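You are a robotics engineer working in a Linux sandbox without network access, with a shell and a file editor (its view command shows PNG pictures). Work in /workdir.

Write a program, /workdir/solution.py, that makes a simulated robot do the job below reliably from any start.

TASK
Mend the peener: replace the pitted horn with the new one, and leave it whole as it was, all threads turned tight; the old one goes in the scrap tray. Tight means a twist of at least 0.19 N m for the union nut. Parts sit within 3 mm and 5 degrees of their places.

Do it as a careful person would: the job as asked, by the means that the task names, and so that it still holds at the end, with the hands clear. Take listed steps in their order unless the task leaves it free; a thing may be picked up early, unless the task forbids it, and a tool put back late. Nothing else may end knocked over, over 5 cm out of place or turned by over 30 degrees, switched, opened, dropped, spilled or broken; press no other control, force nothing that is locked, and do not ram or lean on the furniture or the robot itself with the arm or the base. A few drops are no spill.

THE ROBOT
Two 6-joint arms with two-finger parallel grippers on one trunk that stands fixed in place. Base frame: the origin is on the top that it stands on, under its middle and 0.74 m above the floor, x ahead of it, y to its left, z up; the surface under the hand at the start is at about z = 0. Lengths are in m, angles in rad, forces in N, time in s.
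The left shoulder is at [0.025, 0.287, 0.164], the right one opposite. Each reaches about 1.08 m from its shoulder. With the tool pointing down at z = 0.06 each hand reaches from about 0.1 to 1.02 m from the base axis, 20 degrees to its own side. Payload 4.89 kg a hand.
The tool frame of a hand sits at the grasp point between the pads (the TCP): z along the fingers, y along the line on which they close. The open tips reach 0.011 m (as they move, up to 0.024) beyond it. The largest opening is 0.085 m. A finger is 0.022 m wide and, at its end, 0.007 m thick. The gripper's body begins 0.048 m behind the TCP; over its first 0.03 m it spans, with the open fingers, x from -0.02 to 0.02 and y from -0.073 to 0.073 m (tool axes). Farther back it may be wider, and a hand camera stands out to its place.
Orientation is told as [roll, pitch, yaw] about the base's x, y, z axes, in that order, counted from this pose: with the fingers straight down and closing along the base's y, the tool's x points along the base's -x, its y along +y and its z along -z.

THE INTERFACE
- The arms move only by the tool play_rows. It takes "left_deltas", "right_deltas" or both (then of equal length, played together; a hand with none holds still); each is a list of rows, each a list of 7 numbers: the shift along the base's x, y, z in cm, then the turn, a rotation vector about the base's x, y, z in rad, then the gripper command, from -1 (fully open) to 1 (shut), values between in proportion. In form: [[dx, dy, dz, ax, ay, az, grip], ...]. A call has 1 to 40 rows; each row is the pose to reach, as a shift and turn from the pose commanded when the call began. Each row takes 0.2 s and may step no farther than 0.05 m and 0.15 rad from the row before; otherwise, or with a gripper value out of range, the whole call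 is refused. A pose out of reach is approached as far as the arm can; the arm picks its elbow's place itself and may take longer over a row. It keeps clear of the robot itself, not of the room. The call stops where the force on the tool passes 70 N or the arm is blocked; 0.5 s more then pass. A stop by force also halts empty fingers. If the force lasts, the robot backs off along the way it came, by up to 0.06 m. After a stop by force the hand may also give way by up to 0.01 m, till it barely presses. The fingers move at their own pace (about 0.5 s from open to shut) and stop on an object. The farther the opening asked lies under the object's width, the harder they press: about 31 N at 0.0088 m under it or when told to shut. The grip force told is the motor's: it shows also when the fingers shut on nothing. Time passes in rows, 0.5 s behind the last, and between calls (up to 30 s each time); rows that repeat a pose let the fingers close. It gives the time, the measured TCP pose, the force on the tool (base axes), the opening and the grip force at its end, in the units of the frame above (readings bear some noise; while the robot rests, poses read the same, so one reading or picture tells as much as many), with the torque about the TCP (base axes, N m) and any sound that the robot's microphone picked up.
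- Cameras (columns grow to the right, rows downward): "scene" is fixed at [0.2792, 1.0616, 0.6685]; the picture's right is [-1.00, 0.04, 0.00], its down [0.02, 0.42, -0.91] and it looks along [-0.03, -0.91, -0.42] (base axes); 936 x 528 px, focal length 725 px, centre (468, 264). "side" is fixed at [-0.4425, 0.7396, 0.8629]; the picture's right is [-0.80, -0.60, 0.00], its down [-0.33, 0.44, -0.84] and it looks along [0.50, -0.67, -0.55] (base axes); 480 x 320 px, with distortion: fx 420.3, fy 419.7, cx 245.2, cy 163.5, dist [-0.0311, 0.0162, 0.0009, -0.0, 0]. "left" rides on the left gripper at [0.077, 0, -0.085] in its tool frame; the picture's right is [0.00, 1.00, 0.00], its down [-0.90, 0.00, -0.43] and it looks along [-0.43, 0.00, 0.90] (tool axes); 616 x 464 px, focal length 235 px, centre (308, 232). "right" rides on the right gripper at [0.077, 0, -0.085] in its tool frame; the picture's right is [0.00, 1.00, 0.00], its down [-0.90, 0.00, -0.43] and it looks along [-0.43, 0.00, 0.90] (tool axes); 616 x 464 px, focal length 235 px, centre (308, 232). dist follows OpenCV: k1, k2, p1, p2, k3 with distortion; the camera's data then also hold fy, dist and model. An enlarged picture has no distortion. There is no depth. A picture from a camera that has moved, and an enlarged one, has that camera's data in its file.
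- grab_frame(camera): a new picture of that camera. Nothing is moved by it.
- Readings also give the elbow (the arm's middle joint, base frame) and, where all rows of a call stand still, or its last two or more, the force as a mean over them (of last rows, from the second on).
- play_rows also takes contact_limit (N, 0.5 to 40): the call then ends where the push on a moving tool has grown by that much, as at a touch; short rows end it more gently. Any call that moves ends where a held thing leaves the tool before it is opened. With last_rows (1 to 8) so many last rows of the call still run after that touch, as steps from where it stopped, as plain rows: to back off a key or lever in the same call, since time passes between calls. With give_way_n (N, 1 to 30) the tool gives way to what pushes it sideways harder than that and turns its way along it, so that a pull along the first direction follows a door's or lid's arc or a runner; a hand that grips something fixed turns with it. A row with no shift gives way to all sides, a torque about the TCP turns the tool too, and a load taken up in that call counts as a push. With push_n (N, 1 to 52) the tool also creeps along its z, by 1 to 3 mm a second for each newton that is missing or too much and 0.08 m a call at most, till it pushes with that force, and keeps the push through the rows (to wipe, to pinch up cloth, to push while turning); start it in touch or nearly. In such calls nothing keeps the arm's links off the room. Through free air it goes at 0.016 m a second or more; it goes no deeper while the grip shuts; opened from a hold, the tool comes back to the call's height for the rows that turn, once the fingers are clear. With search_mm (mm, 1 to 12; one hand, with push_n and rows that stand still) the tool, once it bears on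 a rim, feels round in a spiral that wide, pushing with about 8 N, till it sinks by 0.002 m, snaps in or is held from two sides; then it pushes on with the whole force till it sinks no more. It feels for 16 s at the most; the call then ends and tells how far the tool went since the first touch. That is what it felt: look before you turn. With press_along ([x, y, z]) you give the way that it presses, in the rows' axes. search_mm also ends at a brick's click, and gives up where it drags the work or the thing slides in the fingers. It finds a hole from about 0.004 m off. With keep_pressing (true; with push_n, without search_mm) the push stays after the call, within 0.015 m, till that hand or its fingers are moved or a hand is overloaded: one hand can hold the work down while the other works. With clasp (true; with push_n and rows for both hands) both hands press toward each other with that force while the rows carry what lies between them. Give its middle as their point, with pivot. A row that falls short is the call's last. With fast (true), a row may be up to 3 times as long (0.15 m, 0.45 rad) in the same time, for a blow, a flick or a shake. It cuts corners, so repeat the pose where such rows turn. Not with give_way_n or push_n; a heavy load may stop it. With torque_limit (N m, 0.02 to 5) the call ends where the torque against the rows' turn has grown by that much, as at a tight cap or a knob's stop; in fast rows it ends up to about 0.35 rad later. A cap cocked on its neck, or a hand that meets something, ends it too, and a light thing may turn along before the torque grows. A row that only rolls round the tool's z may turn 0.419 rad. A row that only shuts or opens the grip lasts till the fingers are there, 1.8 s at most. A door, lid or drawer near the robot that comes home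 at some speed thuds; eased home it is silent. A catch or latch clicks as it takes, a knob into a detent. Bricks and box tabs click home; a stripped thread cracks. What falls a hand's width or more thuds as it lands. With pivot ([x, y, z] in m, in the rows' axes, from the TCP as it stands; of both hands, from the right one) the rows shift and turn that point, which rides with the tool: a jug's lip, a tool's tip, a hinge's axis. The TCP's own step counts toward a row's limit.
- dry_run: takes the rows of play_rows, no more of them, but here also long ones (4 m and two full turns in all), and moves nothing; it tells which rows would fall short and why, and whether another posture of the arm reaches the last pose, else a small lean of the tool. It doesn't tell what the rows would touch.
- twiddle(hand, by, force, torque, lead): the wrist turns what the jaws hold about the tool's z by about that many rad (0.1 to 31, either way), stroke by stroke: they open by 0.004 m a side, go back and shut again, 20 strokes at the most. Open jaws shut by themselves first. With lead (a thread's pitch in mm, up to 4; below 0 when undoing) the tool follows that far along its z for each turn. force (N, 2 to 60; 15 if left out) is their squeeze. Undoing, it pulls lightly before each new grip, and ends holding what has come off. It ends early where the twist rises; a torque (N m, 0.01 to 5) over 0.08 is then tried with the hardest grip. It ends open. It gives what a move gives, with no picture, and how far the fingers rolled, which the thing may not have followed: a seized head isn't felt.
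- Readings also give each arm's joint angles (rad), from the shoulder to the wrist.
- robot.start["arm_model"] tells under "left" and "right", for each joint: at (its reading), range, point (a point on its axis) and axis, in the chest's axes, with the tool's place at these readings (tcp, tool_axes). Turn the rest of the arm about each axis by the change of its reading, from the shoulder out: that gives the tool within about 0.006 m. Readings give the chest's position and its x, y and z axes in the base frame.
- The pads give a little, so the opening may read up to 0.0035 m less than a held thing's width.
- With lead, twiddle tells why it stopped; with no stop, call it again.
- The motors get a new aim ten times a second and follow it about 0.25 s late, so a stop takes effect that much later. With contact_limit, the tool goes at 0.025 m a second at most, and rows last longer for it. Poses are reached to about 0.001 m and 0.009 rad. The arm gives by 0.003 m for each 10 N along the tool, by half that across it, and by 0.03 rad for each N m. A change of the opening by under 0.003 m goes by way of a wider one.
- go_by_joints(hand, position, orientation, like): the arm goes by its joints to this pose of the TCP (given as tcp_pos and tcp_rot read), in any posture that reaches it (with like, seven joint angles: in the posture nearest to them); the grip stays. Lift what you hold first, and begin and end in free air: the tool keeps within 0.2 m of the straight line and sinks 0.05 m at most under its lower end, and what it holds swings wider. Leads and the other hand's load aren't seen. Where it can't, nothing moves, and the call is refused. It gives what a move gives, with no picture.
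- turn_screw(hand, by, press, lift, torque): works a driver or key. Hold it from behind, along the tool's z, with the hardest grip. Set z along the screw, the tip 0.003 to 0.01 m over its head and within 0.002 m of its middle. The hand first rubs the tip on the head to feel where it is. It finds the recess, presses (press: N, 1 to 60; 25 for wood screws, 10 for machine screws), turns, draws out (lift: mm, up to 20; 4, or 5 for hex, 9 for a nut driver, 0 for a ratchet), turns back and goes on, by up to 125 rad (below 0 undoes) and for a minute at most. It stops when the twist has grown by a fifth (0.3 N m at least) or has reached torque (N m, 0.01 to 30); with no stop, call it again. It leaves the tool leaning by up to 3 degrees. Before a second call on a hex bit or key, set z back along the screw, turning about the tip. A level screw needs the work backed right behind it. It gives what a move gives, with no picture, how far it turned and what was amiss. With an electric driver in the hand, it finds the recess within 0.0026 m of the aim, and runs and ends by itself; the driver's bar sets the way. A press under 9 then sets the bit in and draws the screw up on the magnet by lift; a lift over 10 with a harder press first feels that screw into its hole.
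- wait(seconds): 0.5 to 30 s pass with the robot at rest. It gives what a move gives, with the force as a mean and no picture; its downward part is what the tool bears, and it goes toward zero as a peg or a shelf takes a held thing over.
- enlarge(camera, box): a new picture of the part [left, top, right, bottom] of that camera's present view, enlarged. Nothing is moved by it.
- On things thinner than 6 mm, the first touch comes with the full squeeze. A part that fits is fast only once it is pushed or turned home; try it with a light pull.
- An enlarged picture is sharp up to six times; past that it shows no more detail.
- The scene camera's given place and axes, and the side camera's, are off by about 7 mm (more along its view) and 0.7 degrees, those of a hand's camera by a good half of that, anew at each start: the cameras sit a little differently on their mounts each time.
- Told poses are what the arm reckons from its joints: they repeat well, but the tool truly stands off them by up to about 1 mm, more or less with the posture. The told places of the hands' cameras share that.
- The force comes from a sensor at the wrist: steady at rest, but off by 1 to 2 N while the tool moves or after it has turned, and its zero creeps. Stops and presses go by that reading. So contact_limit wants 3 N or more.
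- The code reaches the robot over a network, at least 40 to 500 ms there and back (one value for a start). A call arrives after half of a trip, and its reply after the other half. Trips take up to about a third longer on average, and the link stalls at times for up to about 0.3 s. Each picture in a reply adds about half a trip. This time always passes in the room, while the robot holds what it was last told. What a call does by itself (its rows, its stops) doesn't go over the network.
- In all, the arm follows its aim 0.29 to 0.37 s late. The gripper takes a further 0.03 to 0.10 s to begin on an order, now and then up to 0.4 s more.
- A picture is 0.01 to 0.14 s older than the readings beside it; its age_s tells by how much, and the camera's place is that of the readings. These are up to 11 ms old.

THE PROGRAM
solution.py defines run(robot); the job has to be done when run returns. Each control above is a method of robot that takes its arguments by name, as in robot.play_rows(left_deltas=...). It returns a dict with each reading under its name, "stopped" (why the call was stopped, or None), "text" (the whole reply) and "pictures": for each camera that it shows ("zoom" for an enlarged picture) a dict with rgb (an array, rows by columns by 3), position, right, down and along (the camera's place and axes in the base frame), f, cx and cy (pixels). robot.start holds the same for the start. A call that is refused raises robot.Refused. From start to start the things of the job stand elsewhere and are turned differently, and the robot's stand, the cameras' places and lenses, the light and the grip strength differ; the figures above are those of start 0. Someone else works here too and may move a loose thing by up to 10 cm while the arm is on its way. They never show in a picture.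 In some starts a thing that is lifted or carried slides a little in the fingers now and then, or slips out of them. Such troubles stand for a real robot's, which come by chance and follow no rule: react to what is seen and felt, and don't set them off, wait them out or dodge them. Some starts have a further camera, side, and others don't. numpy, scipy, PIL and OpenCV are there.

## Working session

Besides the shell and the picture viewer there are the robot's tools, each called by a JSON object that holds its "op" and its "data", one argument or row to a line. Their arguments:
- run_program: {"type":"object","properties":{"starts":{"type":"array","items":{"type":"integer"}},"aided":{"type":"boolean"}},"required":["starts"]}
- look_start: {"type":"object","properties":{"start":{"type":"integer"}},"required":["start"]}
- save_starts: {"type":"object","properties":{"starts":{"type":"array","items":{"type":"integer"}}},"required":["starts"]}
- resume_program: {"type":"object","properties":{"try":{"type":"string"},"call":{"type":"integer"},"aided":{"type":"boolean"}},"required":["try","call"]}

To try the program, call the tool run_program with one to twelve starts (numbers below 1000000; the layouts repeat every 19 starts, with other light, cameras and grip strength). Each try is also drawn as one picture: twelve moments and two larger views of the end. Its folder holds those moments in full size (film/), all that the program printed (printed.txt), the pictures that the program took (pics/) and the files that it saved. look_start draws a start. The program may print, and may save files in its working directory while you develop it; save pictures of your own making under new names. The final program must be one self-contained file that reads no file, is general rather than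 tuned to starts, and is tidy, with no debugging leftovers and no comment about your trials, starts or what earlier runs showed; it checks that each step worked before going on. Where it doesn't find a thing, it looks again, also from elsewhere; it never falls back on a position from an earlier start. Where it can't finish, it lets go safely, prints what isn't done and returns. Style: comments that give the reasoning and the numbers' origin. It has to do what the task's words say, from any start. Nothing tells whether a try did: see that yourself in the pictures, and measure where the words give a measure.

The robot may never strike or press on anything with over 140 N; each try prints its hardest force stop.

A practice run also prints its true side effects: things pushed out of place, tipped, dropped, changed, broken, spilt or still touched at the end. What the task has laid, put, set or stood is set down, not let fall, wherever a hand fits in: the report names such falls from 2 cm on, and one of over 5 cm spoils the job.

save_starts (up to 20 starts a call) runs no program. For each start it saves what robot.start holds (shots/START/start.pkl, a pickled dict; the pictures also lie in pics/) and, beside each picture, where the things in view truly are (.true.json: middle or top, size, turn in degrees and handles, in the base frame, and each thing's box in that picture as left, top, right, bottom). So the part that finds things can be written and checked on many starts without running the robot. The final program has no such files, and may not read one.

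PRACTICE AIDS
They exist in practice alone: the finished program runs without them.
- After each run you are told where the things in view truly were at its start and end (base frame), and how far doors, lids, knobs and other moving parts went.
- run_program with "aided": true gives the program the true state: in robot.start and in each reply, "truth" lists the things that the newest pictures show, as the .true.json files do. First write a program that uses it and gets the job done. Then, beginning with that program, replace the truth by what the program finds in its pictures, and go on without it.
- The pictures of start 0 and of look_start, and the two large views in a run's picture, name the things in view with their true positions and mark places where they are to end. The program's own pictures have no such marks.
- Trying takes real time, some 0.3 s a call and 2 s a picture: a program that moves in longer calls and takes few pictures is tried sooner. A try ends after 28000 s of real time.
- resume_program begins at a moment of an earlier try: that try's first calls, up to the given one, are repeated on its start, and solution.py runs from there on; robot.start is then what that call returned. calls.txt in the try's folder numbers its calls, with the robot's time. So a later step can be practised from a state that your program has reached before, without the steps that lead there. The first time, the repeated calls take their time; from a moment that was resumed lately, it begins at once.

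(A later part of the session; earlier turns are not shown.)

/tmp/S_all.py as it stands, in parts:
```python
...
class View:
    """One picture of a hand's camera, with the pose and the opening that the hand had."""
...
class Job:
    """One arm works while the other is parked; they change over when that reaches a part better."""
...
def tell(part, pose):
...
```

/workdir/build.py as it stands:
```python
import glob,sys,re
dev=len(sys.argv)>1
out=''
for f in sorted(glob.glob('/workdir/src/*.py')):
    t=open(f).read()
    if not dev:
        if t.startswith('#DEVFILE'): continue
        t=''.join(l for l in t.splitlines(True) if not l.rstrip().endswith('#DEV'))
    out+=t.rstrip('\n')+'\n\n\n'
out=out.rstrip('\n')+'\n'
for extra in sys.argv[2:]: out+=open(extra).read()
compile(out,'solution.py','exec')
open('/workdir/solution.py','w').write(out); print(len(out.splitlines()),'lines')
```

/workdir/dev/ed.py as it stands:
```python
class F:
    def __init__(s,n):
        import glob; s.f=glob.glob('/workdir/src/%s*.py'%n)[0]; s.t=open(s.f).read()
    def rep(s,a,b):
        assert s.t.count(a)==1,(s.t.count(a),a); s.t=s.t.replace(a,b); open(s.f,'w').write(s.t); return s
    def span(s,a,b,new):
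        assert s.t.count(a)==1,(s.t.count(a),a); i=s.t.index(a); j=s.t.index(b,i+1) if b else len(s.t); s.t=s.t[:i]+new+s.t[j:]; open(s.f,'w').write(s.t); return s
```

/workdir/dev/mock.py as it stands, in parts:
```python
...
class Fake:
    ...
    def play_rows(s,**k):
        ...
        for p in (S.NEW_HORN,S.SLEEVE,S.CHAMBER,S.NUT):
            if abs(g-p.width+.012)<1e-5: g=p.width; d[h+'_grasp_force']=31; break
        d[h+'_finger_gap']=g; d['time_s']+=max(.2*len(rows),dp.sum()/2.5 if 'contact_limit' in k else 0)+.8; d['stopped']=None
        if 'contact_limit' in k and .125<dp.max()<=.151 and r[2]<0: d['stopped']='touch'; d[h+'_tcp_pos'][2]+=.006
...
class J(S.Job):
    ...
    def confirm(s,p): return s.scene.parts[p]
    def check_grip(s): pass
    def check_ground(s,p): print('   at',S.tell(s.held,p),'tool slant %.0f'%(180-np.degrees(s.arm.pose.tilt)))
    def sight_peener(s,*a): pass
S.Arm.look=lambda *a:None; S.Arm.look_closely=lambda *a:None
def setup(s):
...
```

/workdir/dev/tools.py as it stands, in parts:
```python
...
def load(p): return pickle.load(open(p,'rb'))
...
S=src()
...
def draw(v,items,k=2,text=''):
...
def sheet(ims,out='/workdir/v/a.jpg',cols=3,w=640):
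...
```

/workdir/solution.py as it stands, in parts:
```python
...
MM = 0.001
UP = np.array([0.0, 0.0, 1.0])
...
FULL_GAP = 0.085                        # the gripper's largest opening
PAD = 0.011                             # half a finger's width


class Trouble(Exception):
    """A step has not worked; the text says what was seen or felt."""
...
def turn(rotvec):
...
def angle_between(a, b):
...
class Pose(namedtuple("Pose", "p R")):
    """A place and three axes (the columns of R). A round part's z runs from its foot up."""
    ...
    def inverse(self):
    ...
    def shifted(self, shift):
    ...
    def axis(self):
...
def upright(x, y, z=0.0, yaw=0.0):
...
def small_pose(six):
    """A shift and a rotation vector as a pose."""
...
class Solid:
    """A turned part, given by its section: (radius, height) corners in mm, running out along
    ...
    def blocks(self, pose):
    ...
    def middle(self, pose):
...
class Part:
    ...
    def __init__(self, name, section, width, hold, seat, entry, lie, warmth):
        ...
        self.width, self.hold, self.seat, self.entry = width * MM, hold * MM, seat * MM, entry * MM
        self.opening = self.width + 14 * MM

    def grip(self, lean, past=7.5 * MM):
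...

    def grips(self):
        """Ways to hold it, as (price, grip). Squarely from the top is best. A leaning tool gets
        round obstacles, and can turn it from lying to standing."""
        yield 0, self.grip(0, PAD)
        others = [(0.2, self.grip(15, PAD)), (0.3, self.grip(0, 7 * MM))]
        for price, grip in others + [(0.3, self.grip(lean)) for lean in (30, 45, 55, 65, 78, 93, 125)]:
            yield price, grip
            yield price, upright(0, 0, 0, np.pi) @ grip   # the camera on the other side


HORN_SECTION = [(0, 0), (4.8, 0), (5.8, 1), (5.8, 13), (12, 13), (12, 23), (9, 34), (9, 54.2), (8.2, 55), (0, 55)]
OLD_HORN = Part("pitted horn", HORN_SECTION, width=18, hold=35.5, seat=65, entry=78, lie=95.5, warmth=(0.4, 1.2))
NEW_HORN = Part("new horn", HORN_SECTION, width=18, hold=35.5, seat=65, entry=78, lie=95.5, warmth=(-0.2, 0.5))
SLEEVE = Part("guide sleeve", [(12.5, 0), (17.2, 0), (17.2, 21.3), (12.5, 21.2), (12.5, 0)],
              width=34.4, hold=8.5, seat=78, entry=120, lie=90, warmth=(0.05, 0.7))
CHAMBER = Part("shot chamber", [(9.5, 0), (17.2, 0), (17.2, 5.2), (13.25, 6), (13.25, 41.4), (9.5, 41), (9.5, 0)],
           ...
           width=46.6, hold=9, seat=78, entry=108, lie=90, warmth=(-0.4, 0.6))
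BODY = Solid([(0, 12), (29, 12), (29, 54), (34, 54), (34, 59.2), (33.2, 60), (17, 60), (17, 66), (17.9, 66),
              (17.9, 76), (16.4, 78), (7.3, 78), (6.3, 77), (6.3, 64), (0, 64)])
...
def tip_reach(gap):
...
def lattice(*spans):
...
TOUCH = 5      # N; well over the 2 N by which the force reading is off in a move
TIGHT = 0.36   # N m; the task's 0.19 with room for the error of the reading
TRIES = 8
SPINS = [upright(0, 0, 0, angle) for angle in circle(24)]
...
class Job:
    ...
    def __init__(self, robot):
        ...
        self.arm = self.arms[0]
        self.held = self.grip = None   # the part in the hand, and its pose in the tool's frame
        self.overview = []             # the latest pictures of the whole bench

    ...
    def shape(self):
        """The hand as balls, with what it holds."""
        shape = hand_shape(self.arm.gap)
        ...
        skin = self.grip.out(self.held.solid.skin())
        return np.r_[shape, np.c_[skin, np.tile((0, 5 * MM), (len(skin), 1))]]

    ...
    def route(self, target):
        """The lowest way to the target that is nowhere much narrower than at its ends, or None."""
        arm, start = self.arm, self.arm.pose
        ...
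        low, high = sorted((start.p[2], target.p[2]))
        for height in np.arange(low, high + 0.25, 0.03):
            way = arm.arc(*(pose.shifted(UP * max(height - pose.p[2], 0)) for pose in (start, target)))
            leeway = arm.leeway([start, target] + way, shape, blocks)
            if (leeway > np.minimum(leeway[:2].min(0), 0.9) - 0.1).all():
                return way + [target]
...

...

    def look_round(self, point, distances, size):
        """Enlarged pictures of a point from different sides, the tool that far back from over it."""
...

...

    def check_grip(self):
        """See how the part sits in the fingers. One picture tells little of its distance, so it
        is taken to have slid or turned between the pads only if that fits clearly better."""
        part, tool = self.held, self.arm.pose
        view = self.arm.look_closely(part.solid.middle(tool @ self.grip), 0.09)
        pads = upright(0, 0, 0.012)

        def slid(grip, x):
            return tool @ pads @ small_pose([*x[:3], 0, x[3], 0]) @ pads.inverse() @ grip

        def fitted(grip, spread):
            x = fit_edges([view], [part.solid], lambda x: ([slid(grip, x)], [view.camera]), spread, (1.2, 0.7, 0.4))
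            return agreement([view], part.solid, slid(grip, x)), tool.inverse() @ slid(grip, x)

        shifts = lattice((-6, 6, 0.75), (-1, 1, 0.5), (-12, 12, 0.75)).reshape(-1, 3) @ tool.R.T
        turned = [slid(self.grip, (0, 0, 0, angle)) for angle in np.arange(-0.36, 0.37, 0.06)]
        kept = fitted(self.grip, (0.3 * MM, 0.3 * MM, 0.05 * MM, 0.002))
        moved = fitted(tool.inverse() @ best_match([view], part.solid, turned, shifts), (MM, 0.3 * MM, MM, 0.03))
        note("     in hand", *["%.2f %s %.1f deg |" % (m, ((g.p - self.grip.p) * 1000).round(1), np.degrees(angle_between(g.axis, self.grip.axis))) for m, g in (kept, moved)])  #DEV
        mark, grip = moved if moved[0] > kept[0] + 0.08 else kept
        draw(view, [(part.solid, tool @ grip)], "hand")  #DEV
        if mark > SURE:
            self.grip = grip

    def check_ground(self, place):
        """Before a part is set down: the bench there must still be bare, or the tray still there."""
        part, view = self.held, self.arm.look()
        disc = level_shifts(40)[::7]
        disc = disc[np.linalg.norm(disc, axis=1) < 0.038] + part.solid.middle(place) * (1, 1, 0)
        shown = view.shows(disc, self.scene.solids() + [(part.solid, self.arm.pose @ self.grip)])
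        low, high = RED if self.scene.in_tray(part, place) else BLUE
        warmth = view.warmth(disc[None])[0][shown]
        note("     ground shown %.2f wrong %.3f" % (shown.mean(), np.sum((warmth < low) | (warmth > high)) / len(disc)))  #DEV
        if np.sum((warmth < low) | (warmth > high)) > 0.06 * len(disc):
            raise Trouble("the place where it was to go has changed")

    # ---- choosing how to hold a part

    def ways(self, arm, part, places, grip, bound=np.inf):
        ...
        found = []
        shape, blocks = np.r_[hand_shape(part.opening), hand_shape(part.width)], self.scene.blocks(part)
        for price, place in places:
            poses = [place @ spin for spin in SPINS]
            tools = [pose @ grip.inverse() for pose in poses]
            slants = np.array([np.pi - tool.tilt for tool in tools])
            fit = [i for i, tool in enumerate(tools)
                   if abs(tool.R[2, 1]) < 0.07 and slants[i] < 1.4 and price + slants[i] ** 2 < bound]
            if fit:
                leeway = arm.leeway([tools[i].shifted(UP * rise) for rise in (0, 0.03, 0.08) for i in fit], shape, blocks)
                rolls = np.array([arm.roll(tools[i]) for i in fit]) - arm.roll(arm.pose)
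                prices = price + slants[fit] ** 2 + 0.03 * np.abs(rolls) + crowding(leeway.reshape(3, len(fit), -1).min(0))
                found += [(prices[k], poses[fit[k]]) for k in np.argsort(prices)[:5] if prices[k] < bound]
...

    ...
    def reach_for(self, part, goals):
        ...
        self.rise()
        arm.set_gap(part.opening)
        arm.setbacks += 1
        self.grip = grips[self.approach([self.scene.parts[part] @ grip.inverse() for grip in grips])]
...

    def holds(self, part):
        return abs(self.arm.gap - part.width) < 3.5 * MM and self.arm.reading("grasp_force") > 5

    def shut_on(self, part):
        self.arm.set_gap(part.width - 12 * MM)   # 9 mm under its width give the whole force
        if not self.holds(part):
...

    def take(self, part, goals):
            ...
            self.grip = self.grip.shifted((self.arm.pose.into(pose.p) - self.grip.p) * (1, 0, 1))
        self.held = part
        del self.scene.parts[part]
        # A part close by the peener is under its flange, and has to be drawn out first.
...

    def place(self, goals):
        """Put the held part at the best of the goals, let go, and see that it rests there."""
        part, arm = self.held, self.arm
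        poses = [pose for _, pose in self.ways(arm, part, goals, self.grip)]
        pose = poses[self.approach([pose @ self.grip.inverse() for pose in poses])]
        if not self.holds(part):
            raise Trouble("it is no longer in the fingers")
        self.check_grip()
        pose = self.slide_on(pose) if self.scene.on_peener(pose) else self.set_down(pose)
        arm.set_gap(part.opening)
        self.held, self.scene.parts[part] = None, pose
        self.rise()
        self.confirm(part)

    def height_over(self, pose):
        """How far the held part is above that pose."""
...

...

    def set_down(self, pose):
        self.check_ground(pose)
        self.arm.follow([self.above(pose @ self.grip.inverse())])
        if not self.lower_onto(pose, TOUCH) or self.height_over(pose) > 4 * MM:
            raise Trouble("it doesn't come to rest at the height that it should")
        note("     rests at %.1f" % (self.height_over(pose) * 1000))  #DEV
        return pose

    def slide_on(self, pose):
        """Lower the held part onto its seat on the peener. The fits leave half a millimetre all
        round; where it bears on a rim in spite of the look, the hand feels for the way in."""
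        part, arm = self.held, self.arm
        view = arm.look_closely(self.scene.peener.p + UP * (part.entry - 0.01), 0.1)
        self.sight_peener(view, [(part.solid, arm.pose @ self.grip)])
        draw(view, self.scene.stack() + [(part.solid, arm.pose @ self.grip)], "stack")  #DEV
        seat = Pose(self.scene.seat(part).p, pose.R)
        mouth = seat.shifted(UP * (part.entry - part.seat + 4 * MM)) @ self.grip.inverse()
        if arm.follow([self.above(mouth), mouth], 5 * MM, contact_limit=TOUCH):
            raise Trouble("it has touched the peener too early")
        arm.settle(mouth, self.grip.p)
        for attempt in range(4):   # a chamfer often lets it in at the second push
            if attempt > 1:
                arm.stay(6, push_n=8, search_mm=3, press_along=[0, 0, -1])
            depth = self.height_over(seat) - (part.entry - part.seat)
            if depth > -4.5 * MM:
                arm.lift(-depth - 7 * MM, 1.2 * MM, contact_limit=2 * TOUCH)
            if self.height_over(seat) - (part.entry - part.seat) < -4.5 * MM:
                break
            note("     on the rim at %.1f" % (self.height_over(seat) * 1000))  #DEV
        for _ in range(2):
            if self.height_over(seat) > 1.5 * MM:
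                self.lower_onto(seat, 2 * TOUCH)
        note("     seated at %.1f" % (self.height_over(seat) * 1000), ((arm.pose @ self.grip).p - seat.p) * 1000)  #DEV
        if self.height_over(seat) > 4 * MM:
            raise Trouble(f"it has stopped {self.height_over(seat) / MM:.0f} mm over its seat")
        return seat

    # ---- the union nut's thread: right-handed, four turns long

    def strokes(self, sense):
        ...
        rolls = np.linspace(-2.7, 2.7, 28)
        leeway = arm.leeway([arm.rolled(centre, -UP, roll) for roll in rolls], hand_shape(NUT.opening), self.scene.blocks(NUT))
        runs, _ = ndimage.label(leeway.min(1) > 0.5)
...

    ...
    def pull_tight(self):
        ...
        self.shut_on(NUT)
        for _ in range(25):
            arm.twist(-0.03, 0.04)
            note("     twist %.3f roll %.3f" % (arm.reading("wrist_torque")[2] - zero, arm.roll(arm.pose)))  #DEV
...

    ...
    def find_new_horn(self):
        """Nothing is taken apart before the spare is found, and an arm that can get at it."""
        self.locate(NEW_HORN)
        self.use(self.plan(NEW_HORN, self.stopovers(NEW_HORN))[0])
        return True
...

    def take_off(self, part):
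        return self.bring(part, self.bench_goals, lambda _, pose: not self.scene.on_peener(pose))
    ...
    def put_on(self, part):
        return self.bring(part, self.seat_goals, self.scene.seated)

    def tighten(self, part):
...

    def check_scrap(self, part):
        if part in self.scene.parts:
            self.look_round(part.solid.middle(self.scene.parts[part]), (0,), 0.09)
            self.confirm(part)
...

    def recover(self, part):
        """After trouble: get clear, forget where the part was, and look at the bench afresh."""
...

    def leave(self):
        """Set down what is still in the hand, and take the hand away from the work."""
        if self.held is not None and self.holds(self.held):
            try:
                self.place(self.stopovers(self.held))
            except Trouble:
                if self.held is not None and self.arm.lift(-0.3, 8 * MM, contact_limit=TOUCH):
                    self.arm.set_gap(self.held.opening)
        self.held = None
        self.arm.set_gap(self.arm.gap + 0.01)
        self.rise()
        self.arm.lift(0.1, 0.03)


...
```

```bash
cd /workdir/dev && cat > e20.py <<'E'
from ed import F
F('00').rep('''PAD = 0.011                             # half a finger's width
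''','''PAD = 0.011                             # half a finger's width
PLAY = 0.014                            # how much wider than a part the fingers open for it
''')
f=F('10')
f.rep('''        self.opening = self.width + 14 * MM
''','''
    def span(self, grip):
        """How far apart the fingers are in that grip."""
        return self.solid.height if abs(grip.axis[1]) > 0.7 else self.width
''')
f.span('    def grips(self):','\n\nHORN_SECTION','''    def grips(self):
        """Ways to hold it, as (price, grip). Squarely from the top is best. A leaning tool gets
        round obstacles, and can turn it from lying to standing. If it has rolled up against
        something, it can still be taken by its two ends."""
        yield 0, self.grip(0, PAD)
        length = self.solid.height
        by_ends = Pose(np.array([0, -length / 2, tip_reach(length) - 4 * MM]), turn([-np.pi / 2, 0, 0]))
        others = [(0.2, self.grip(15, PAD)), (0.3, self.grip(0, 7 * MM))]
        others += [(0.3, self.grip(lean)) for lean in (30, 45, 55, 65, 78, 93, 125)] + [(1, by_ends)]
        for price, grip in others:
            yield price, grip
            yield price, upright(0, 0, 0, np.pi) @ grip   # the camera on the other side
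''')
f=F('50')
f.rep("TIGHT = 0.36   # N m; the task's 0.19 with room for the error of the reading\n",
      "TIGHT = 0.31   # N m; the task's 0.19 with room for the error of the reading\nSLIDE = 0.025  # how far a part can slide between the pads and still be held\n")
f.rep('''        self.held = self.grip = None   # the part in the hand, and its pose in the tool's frame
''','''        self.part = self.held = None   # the part that is worked on, and the one in the hand
        self.taken = self.grip = None  # its pose in the tool's frame: as it was gripped, and now
''')
f.rep('"""The hand as balls, with what it holds."""','"""The hand as balls, with what it holds and room for that to slide."""')
f.rep("np.tile((0, 5 * MM), (len(skin), 1))","np.tile((SLIDE, 5 * MM), (len(skin), 1))")
f.rep('''"""The lowest way to the target that is nowhere much narrower than at its ends, or None."""''',
      '''"""The lowest way to the target that has all the room wanted, else half of it, or None.
        It need be no wider than at its ends."""''')
f.rep("for height in np.arange(low, high + 0.25, 0.03):","for wanted, height in itertools.product((0.9, 0.55), np.arange(low, high + 0.25, 0.03)):")
f.rep("np.minimum(leeway[:2].min(0), 0.9) - 0.1","np.minimum(leeway[:2].min(0), wanted) - 0.1")
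f.span('    def check_grip(self):','    def check_ground','''    def check_grip(self):
        """See how the part sits in the fingers; True if it is still about as it was gripped. One
        picture tells little of its distance, so it is taken to have slid or turned between the
        pads only if that fits clearly better."""
        part, tool = self.held, self.arm.pose
        if not self.holds(part):
            raise Trouble("it is no longer in the fingers")
        view = self.arm.look_closely(part.solid.middle(tool @ self.grip), 0.1)
        pads = upright(0, 0, 0.012)

        def slid(grip, x):
            return tool @ pads @ small_pose([*x[:3], 0, x[3], 0]) @ pads.inverse() @ grip

        def fitted(grip, spread):
            x = fit_edges([view], [part.solid], lambda x: ([slid(grip, x)], [view.camera]), spread, (1.2, 0.7, 0.4))
            return agreement([view], part.solid, slid(grip, x)), tool.inverse() @ slid(grip, x)

        def sought(grip, offset, angles):
            shifts = lattice((-6, 6, 0.75), (-1, 1, 0.5), (-6, 6, 0.75)).reshape(-1, 3) @ tool.R.T
            pose = best_match([view], part.solid, [slid(grip, (*offset, angle)) for angle in angles], shifts)
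            return fitted(tool.inverse() @ pose, (MM, 0.3 * MM, MM, 0.03))

        mark, grip = fitted(self.grip, (0.3 * MM, 0.3 * MM, 0.05 * MM, 0.002))
        found = [(mark + 0.08, grip), sought(self.grip, (0, 0, 0), np.linspace(-0.24, 0.24, 9))]
        if max(mark, found[1][0]) < SURE + 0.15:
            found += [sought(self.taken, offset, np.linspace(-0.54, 0.54, 13))
                      for offset in lattice((-22, 22, 11), (0, 0, 1), (-11, 33, 11)).reshape(-1, 3)]
        mark, grip = max(found, key=lambda fit: fit[0])
        note("     in hand", len(found), *["%.2f %s %.1f deg |" % (m, ((g.p - self.taken.p) * 1000).round(1), np.degrees(angle_between(g.axis, self.taken.axis))) for m, g in found[:2] + [(mark, grip)]])  #DEV
        draw(view, [(part.solid, tool @ grip)], "hand")  #DEV
        if mark < SURE + 0.08:
            return False
        self.grip = grip
        slide = np.linalg.norm(part.solid.middle(grip) - part.solid.middle(self.taken))
        return slide < 8 * MM and angle_between(grip.axis, self.taken.axis) < np.radians(12)

''')
f.rep('''            raise Trouble("the place where it was to go has changed")''','''            self.survey_afresh()
            raise Trouble("the place where it was to go has changed")''')
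f.rep('''    def look_round(self, point''','''    def survey_afresh(self):
        self.overview = self.survey(STATIONS[0])
        self.scene.take_in(self.overview)

    def look_round(self, point''')
f.rep('''        shape, blocks = np.r_[hand_shape(part.opening), hand_shape(part.width)], self.scene.blocks(part)
''','''        shape, blocks = np.r_[hand_shape(part.span(grip) + PLAY), hand_shape(part.span(grip))], self.scene.blocks(part)
''')
f.rep('''            slants = np.array([np.pi - tool.tilt for tool in tools])
            fit = [i for i, tool in enumerate(tools)
                   if abs(tool.R[2, 1]) < 0.07 and slants[i] < 1.4 and price + slants[i] ** 2 < bound]
            if fit:
''','''            slants, skews = np.array([(np.pi - tool.tilt, abs(tool.R[2, 1])) for tool in tools]).T
            prices = price + slants ** 2 + 3 * skews
            fit = np.flatnonzero((slants < 1.4) & (skews < 0.3) & (prices < bound))
            if len(fit):
''')
f.rep("prices = price + slants[fit] ** 2 + 0.03","prices = prices[fit] + 0.03")
f.rep('''        arm.set_gap(part.opening)
        arm.setbacks += 1''','''        arm.set_gap(part.span(grips[0]) + PLAY)
        arm.setbacks += 1''')
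f.rep("abs(self.arm.gap - part.width) < 3.5","abs(self.arm.gap - part.span(self.grip)) < 3.5")
f.rep("self.arm.set_gap(part.width - 12 * MM)","self.arm.set_gap(part.span(self.grip) - 12 * MM)")
f.rep('''        self.held = part
        del''','''        self.held, self.taken = part, self.grip
        del''')
f.span('    def place(self, goals):','    def height_over','''    def place(self, goals):
        """Put the held part at the best of the goals, let go, and see that it rests there. A part
        that has slid far in the fingers isn't fitted, but set down to be gripped anew."""
        part, arm, firm = self.held, self.arm, self.check_grip()
        goals = [(price, pose) for price, pose in goals if firm or not self.scene.on_peener(pose)]
        poses = [pose for _, pose in self.ways(arm, part, goals, self.grip)]
        pose = poses[self.approach([pose @ self.grip.inverse() for pose in poses])]
        pose = self.slide_on(pose) if self.scene.on_peener(pose) else self.set_down(pose)
        arm.set_gap(part.span(self.grip) + PLAY)
        self.held, self.scene.parts[part] = None, pose
        self.rise()
        self.confirm(part)

''')
f.span('    def set_down(self, pose):','        for attempt in range(4):','''    def set_down(self, pose):
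        doubt = 4 * MM if self.check_grip() else 1.5 * SLIDE
        self.check_ground(pose)
        self.arm.follow([self.above(pose @ self.grip.inverse())])
        if not self.lower_onto(pose, TOUCH) or self.height_over(pose) > doubt:
            raise Trouble("it doesn't come to rest at the height that it should")
        note("     rests at %.1f" % (self.height_over(pose) * 1000))  #DEV
        return pose

    def line_up(self, pose):
        """Bring the held part to just over its closest fit on the peener, and tell its seat."""
        part, arm, scene = self.held, self.arm, self.scene

        def mouth():
            if not self.check_grip():
                raise Trouble("it has slid too far in the fingers")
            return seat.shifted(UP * (part.entry - part.seat + 4 * MM)) @ self.grip.inverse()

        view = arm.look_closely(scene.peener.p + UP * (part.entry - 0.01), 0.1)
        in_hand = [(part.solid, arm.pose @ self.grip)]
        self.sight_peener(view, in_hand)
        draw(view, self.scene.stack() + in_hand, "stack")  #DEV
        seat = Pose(scene.seat(part).p, pose.R)
        tool = mouth()
        for last in ASSEMBLY[:ASSEMBLY.index(part)][-1:]:
            if likeness([view], last, scene.parts[last], scene.solids(last) + in_hand) < 0.75 * SURE:
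                del scene.parts[last]
                self.survey_afresh()
                raise Trouble(f"the {last.name} is no longer on its seat")
        if arm.follow([self.above(tool), tool], 5 * MM, contact_limit=TOUCH):
            raise Trouble("it has touched the peener too early")
        arm.settle(mouth(), self.grip.p)
        return seat

    def slide_on(self, pose):
        """Lower the held part onto its seat on the peener. The fits leave half a millimetre all
        round; where it bears on a rim in spite of the look, the hand feels for the way in."""
        part, arm, seat = self.held, self.arm, self.line_up(pose)
''')
f.t=f.t.replace("NUT.opening","NUT.width + PLAY"); open(f.f,'w').write(f.t)
f.rep("for _ in range(25):\n            arm.twist(-0.03, 0.04)","for _ in range(35):\n            arm.twist(-0.02, 0.03)")
f.span('        self.locate(NEW_HORN)\n','    def take_off','''        pose, parts = self.locate(NEW_HORN), self.scene.parts
        try:
            self.scene.parts = {NEW_HORN: pose}   # as it will be, with the peener open
            arm, _ = self.plan(NEW_HORN, self.seat_goals(NEW_HORN) + self.stopovers(NEW_HORN))
        finally:
            self.scene.parts = parts
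        self.use(arm)
        return True

    def bring(self, part, goals, arrived):
        if self.held is not part:
            if self.held is not None and part not in self.scene.parts:
                self.place(self.stopovers(self.held))
            self.part = part
            if arrived(part, self.locate(part)):
                return True
            self.take(part, goals(part) + self.stopovers(part))
        self.part = part
        self.place(goals(part) + self.stopovers(part))
        return arrived(part, self.scene.parts[part])

''')
f.rep('''        return self.bring(part, self.seat_goals, self.scene.seated)
''','''        """Any part under it that has come off again goes on first."""
        return all(self.bring(each, self.seat_goals, self.scene.seated) for each in ASSEMBLY[:ASSEMBLY.index(part) + 1])
''')
f.rep('''    def check_scrap(self, part):
''','''    def check_scrap(self, part):
        self.part = part
''')
f.span('    def recover(self, part):','    def leave','''    def recover(self):
        """After trouble, unless the part is still held: forget where it was, and look at the bench afresh."""
        if self.held is None or not self.holds(self.held):
            self.held = None
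            self.let_go()
            self.scene.parts.pop(self.part, None)
            self.survey_afresh()

    def let_go(self):
        if self.grip is not None:
            self.arm.set_gap(max(self.part.span(self.grip) + PLAY, self.arm.gap))

    def persist(self, what, step):
        troubled = False
        for _ in range(TRIES):
            note("==", what, self.arm.reply["time_s"], "cpu %.0f" % time.process_time())  #DEV
            try:
                if troubled and self.part is not None:
                    self.recover()
                troubled = False
                if step():
                    return
            except (Trouble, self.robot.Refused) as trouble:
                print(f"While {what}: {trouble}.")
                note("TROUBLE", what, trouble)  #DEV
                troubled = True
        raise Trouble(f"{what} has failed {TRIES} times")

    def steps(self):
        """The job in its order, as (what it is, what does it)."""
        listed = [("taking off", self.take_off, part) for part in (NUT, CHAMBER, SLEEVE)]
        listed += [("scrapping", self.scrap, OLD_HORN)] + [("putting on", self.put_on, part) for part in ASSEMBLY]
        listed += [("tightening", self.tighten, NUT), ("checking on", self.check_scrap, OLD_HORN)]
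        return [("finding the peener", self.find_peener), ("finding the new horn", self.find_new_horn)] + [
            (f"{verb} the {part.name}", functools.partial(step, part)) for verb, step, part in listed]

''')
f.rep('''        pose, parts = self.locate(NEW_HORN), self.scene.parts
''','''        self.part = NEW_HORN
        pose, parts = self.locate(NEW_HORN), self.scene.parts
''')
f.span('    def leave(self):','\n\ndef run','''    def leave(self):
        """Set down what is still in the hand, and take the hand away from the work."""
        if self.held is not None and self.holds(self.held):
            try:
                self.place(self.stopovers(self.held))
            except Trouble:
                if self.held is not None and self.holds(self.held):
                    self.arm.lift(-self.arm.pose.p[2], 0.01, contact_limit=TOUCH)
        self.held = None
        self.let_go()
        self.rise()
        self.arm.lift(0.1, 0.03)
''')
F('10').rep("BODY = Solid(","ASSEMBLY = (NEW_HORN, SLEEVE, CHAMBER, NUT)   # in the order in which they go on\nBODY = Solid(")
E
python3 e20.py && cd .. && python3 build.py dev && grep -n "opening" solution.py; cat dev/tools.py
```

```text
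1648 lines
16:FULL_GAP = 0.085                        # the gripper's largest opening
293:    """One picture of a hand's camera, with the pose and the opening that the hand had."""
import glob,pickle,sys,numpy as np,cv2,time
np.set_printoptions(precision=2,suppress=True,linewidth=170)
def load(p): return pickle.load(open(p,'rb'))
def src():
    import types
    m=types.ModuleType('S'); code=''.join(open(f).read() for f in sorted(glob.glob('/workdir/src/*.py')))
    open('/tmp/S_all.py','w').write(code); exec(compile(code,'/tmp/S_all.py','exec'),m.__dict__); return m
S=src()
def oldview(f,corr=None):
    d=load(f); h=d['hand']; r=d['read']
    tool=S.Pose(np.array(r[h+'_tcp_pos']),S.Rotation.from_euler('xyz',r[h+'_tcp_rot']).as_matrix()@S.DOWNWARD)
    v=S.View(d['pic'],tool,r[h+'_finger_gap'],corr or S.upright(0,0),0.0)
    t=d['truth'] or []; t=t['things'] if isinstance(t,dict) else t
    v.truth={x['name']:x for x in t if 'centre' in x}; return v
def draw(v,items,k=2,text=''):
    im=cv2.resize(v.rgb,None,fx=k,fy=k,interpolation=cv2.INTER_CUBIC)
    for i,(s,p) in enumerate(items):
        _,px,_=v.outline(s,p,0.0015,[x for j,x in enumerate(items) if j!=i])
        for u in px: cv2.circle(im,tuple(np.round(((u+0.5)*k-0.5)*16).astype(int)),20,(0,255,0),-1,cv2.LINE_AA,4)
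    cv2.putText(im,text,(5,22),0,0.7,(255,255,0),2)
    return im
def sheet(ims,out='/workdir/v/a.jpg',cols=3,w=640):
    ims=[cv2.resize(i,(w,int(i.shape[0]*w/i.shape[1])),interpolation=cv2.INTER_AREA) for i in ims]
    h=max(i.shape[0] for i in ims); m=np.zeros((h*((len(ims)+cols-1)//cols),w*cols,3),np.uint8)
    for k,i in enumerate(ims): m[k//cols*h:k//cols*h+i.shape[0],k%cols*w:k%cols*w+w]=i
    cv2.imwrite(out,m[...,::-1])
import os
if os.path.exists('/workdir/v/a.jpg'): os.remove('/workdir/v/a.jpg')
```

```bash
cd /workdir/dev && cat > e21.py <<'E'
from ed import F
f=F('50')
f.rep('''        self.part = self.held = None   # the part that is worked on, and the one in the hand
        self.taken''','''        self.handled = None            # the part that trouble would now have moved
        self.held = None               # the part in the hand
        self.taken''')
f.rep('''        arm.setbacks = 0
''','''        arm.setbacks, self.handled = 0, part
''')
f.rep('''        self.held, self.scene.parts[part] = None, pose
        self.rise()
        self.confirm(part)
''','''        self.held, self.handled, self.scene.parts[part] = None, part, pose
        self.rise()
        self.confirm(part)
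        self.handled = None
''')
f.rep('''                del scene.parts[last]
                self.survey_afresh()
''','''                del scene.parts[last]
''')
f.rep('''        self.part = NEW_HORN
''','')
f.span('    def bring(self','    def take_off','''    def bring(self, part, goals, arrived):
        if self.held not in (None, part) and part not in self.scene.parts:
            self.place(self.stopovers(self.held))
            self.survey_afresh()
        if self.held is not part:
            if arrived(part, self.locate(part)):
                return True
            self.take(part, goals(part) + self.stopovers(part))
        self.place(goals(part) + self.stopovers(part))
        return arrived(part, self.scene.parts[part])

''')
f.rep('''        self.part = part
        if part in''','''        self.handled = part
        if part in''')
f.span('    def recover(self):','    def persist','''    def let_go(self):
        self.held = None
        if self.arm.reading("grasp_force") > 5:
            self.arm.set_gap(self.arm.gap + PLAY)

    def recover(self):
        """After trouble, unless the part is still held: forget where it was, and look at the bench afresh."""
        if self.held is None or not self.holds(self.held):
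            self.let_go()
            self.scene.parts.pop(self.handled, None)
            self.handled = None
            self.survey_afresh()

''')
f.rep("if troubled and self.part is not None:","if troubled and self.scene.tray is not None:")
f.rep('''        self.held = None
        self.let_go()
''','''        self.let_go()
''')
E
python3 e21.py && cd .. && python3 build.py dev && grep -n "self.part\b" solution.py; cd dev; sed -i 's/def check_grip(s): pass/def check_grip(s): return True/' mock.py; python3 - <<'E'
t=open('/workdir/dev/mock.py').read()
t=t.replace("S.Arm.look=lambda","S.likeness=lambda *a:1; S.Arm.look=lambda")
t=t.replace("            if abs(g-p.width+.012)<1e-5: g=p.width; d[h+'_grasp_force']=31; break","            if abs(g-p.width+.012)<1e-5: g=p.width; d[h+'_grasp_force']=31; break\n            if abs(g-p.solid.height+.012)<1e-5: g=p.solid.height; d[h+'_grasp_force']=31; break")
t=t.replace("    def sight_peener(s,*a): pass","    def sight_peener(s,*a): pass\n    def recover(s): s.handled=None; s.survey(S.STATIONS[0])")
open('/workdir/dev/mock.py','w').write(t)
E
nproc; time python3 mock.py 8 0 2>&1 | grep -vE "twist|rests|seated" | cut -c1-150
```

```text
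1647 lines
2
======= 8
== finding the new horn 32.800000000000004 cpu 1
  plan new horn left 2.56 lean 65
== taking off the union nut 32.800000000000004 cpu 2
  plan union nut left 0.15 lean 0
   at mid [ 0.165  -0.18    0.0195] foot 0.0000 tilt 0.0 bearing 0 tool slant 0
== taking off the shot chamber 131.99999999999997 cpu 3
  plan shot chamber left 0.16 lean 0
   at mid [0.285  0.075  0.0207] foot 0.0000 tilt 0.0 bearing 0 tool slant 0
== taking off the guide sleeve 156.4 cpu 4
  plan guide sleeve left 0.25 lean 0
   at mid [0.135  0.06   0.0106] foot 0.0000 tilt 0.0 bearing 0 tool slant 0
== scrapping the pitted horn 181.20000000000005 cpu 6
  plan pitted horn left 2.52 lean 65
   at mid [ 0.295  -0.282   0.0155] foot 0.0182 tilt 95.5 bearing 90 tool slant 30
== putting on the new horn 209.00000000000003 cpu 9
  plan new horn left 2.61 lean 65
== putting on the guide sleeve 239.60000000000002 cpu 11
  plan guide sleeve left 0.01 lean 0
== putting on the shot chamber 269.20000000000005 cpu 12
  plan shot chamber left 0.00 lean 0
== putting on the union nut 295.80000000000007 cpu 14
  plan union nut left 0.00 lean 0
== tightening the union nut 325.6000000000001 cpu 15
  plan union nut left 0.00 lean 0
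     turned 25.83 of 25.13
== checking on the pitted horn 416.40000000000026 cpu 15
END 421.2000000000003
======= 0
== finding the new horn 33.0 cpu 16
  plan new horn left 0.42 lean 15
== taking off the union nut 33.0 cpu 17
  plan union nut left 0.15 lean 0
   at mid [ 0.12   -0.135   0.0195] foot 0.0000 tilt 0.0 bearing 0 tool slant 0
== taking off the shot chamber 130.0 cpu 18
  plan shot chamber left 0.20 lean 0
   at mid [ 0.285  -0.09    0.0207] foot 0.0000 tilt 0.0 bearing 0 tool slant 0
== taking off the guide sleeve 154.40000000000003 cpu 20
  plan guide sleeve left 0.22 lean 0
   at mid [0.135  0.12   0.0106] foot 0.0000 tilt 0.0 bearing 0 tool slant 0
== scrapping the pitted horn 179.40000000000006 cpu 21
  plan pitted horn left 2.28 lean 55
   at mid [ 0.245  -0.208   0.0155] foot 0.0182 tilt 95.5 bearing -90 tool slant 41
== putting on the new horn 208.20000000000005 cpu 25
  plan new horn left 0.44 lean 15
== putting on the guide sleeve 235.80000000000004 cpu 26
  plan guide sleeve left 0.00 lean 0
== putting on the shot chamber 264.20000000000005 cpu 27
  plan shot chamber left 0.00 lean 0
== putting on the union nut 290.80000000000007 cpu 28
  plan union nut left 0.00 lean 0
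== tightening the union nut 320.6000000000001 cpu 30
  plan union nut left 0.00 lean 0
     turned 25.83 of 25.13
== checking on the pitted horn 412.80000000000024 cpu 30
END 418.60000000000025
real	0m30.485s
user	0m29.762s
sys	0m0.136s
```

```bash
cd /workdir/dev && cat >> tools.py <<'E'
def newview(f):
    d=load(f); v=S.View.__new__(S.View); v.rgb=cv2.imdecode(d['png'],1); v.f=d['f']; v.centre=d['centre']; v.told=S.Pose(*d['told']); v.camera=S.Pose(*d['camera']); v.tool=S.Pose(*d['tool']); v.gap=d['gap']; v.cast=d['cast']; v.edge_maps={}; return v
def drawn(run):
    out=[]
    with open('/workdir/runs/%s/drawn.pkl'%run,'rb') as f:
        while True:
            try: out.append(pickle.load(f))
            except EOFError: return out
def viewno(run,n): return newview(glob.glob('/workdir/runs/%s/v%03d_*.pkl'%(run,n))[0])
PARTS={q.name:q for q in (S.OLD_HORN,S.NEW_HORN,S.SLEEVE,S.CHAMBER,S.NUT)}
E
cat > t9.py <<'E'
from tools import *
import types
ims=[]
for n,tag,items in drawn(sys.argv[1]):
    if tag!='hand' or items[0][0]!='union nut': continue
    v=viewno(sys.argv[1],n); part=PARTS[items[0][0]]
    j=S.Job.__new__(S.Job); j.held=part; j.grip=j.taken=part.grip(0,S.PAD); j.holds=lambda p:True
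    j.arm=types.SimpleNamespace(pose=v.tool,look_closely=lambda *a:v)
    t=time.time(); print(n,j.check_grip(),'%.1f s'%(time.time()-t), S.tell(part,v.tool@j.grip))
    ims.append(draw(v,[(part.solid,v.tool@j.grip)],1,str(n)))
sheet(ims,cols=4,w=480)
E
python3 t9.py 012_start31; grep -B12 "in hand" ../runs/012_start31/full.txt | grep -E "TRUTH union|in hand" | tail -22 | cut -c1-100 | grep -B1 "in hand" | grep TRUTH
```

```text
     in hand 2 0.61 [-0.8 -0.9 -0. ] 0.1 deg | 0.56 [-0.8 -1.   0. ] 0.4 deg | 0.61 [-0.8 -0.9 -0. ] 0.1 deg |
12 True 0.2 s mid [ 0.2259 -0.1794  0.0993] foot 0.0798 tilt 0.5 bearing 70
     in hand 27 0.20 [-0.1 -0.5 -0. ] 0.0 deg | 0.20 [-1.2 -1.  -0.3] 13.3 deg | 0.56 [-3.3 -0.7 20.6] 6.8 deg |
47 False 5.9 s mid [ 0.2771 -0.0498  0.1562] foot 0.1369 tilt 7.0 bearing -106
     in hand 27 0.19 [-0.2 -0.2 -0. ] 0.0 deg | 0.21 [-0.9  0.1  1.5] 14.4 deg | 0.52 [-2.5 -0.4 20.7] 4.8 deg |
52 False 7.8 s mid [ 0.277  -0.0502  0.1575] foot 0.1381 tilt 4.9 bearing -165
     in hand 27 0.18 [-0. -0. -0.] 0.0 deg | 0.21 [0.2 1.  6. ] 10.5 deg | 0.47 [-1.8 -0.1 21.7] 2.2 deg |
57 False 7.8 s mid [ 0.2769 -0.0502  0.1562] foot 0.1367 tilt 2.1 bearing -165
     in hand 27 0.19 [ 0.  -0.2 -0. ] 0.0 deg | 0.19 [2.2 1.  1.4] 9.6 deg | 0.55 [-0.4 -0.2 20.8] 0.3 deg |
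62 False 7.6 s mid [ 0.2759 -0.0506  0.157 ] foot 0.1375 tilt 0.5 bearing 162
     in hand 27 0.18 [-0.1 -0.3 -0. ] 0.0 deg | 0.22 [ 1.3 -1.  -5.7] 14.8 deg | 0.55 [-0.2 -0.5 20.5] 0.2 deg |
67 False 6.9 s mid [ 0.276  -0.0513  0.1567] foot 0.1372 tilt 0.1 bearing 123
     in hand 27 0.17 [0. 0. 0.] 0.0 deg | 0.23 [ 1.  -1.   3.7] 14.2 deg | 0.49 [ 0.5 -0.4 25.4] 0.5 deg |
72 False 6.2 s mid [ 0.2676 -0.0553  0.1683] foot 0.1503 tilt 22.3 bearing 31
   TRUTH union nut [0.276, -0.05, 0.156] z[0.135, 0.178] y-41.0 t4
   TRUTH union nut [0.275, -0.051, 0.156] z[0.136, 0.176] y-41.0 t1
   TRUTH union nut [0.275, -0.051, 0.156] z[0.136, 0.175] y-41.0 t0
   TRUTH union nut [0.266, -0.055, 0.169] z[0.138, 0.199] y-29.0 t22
```

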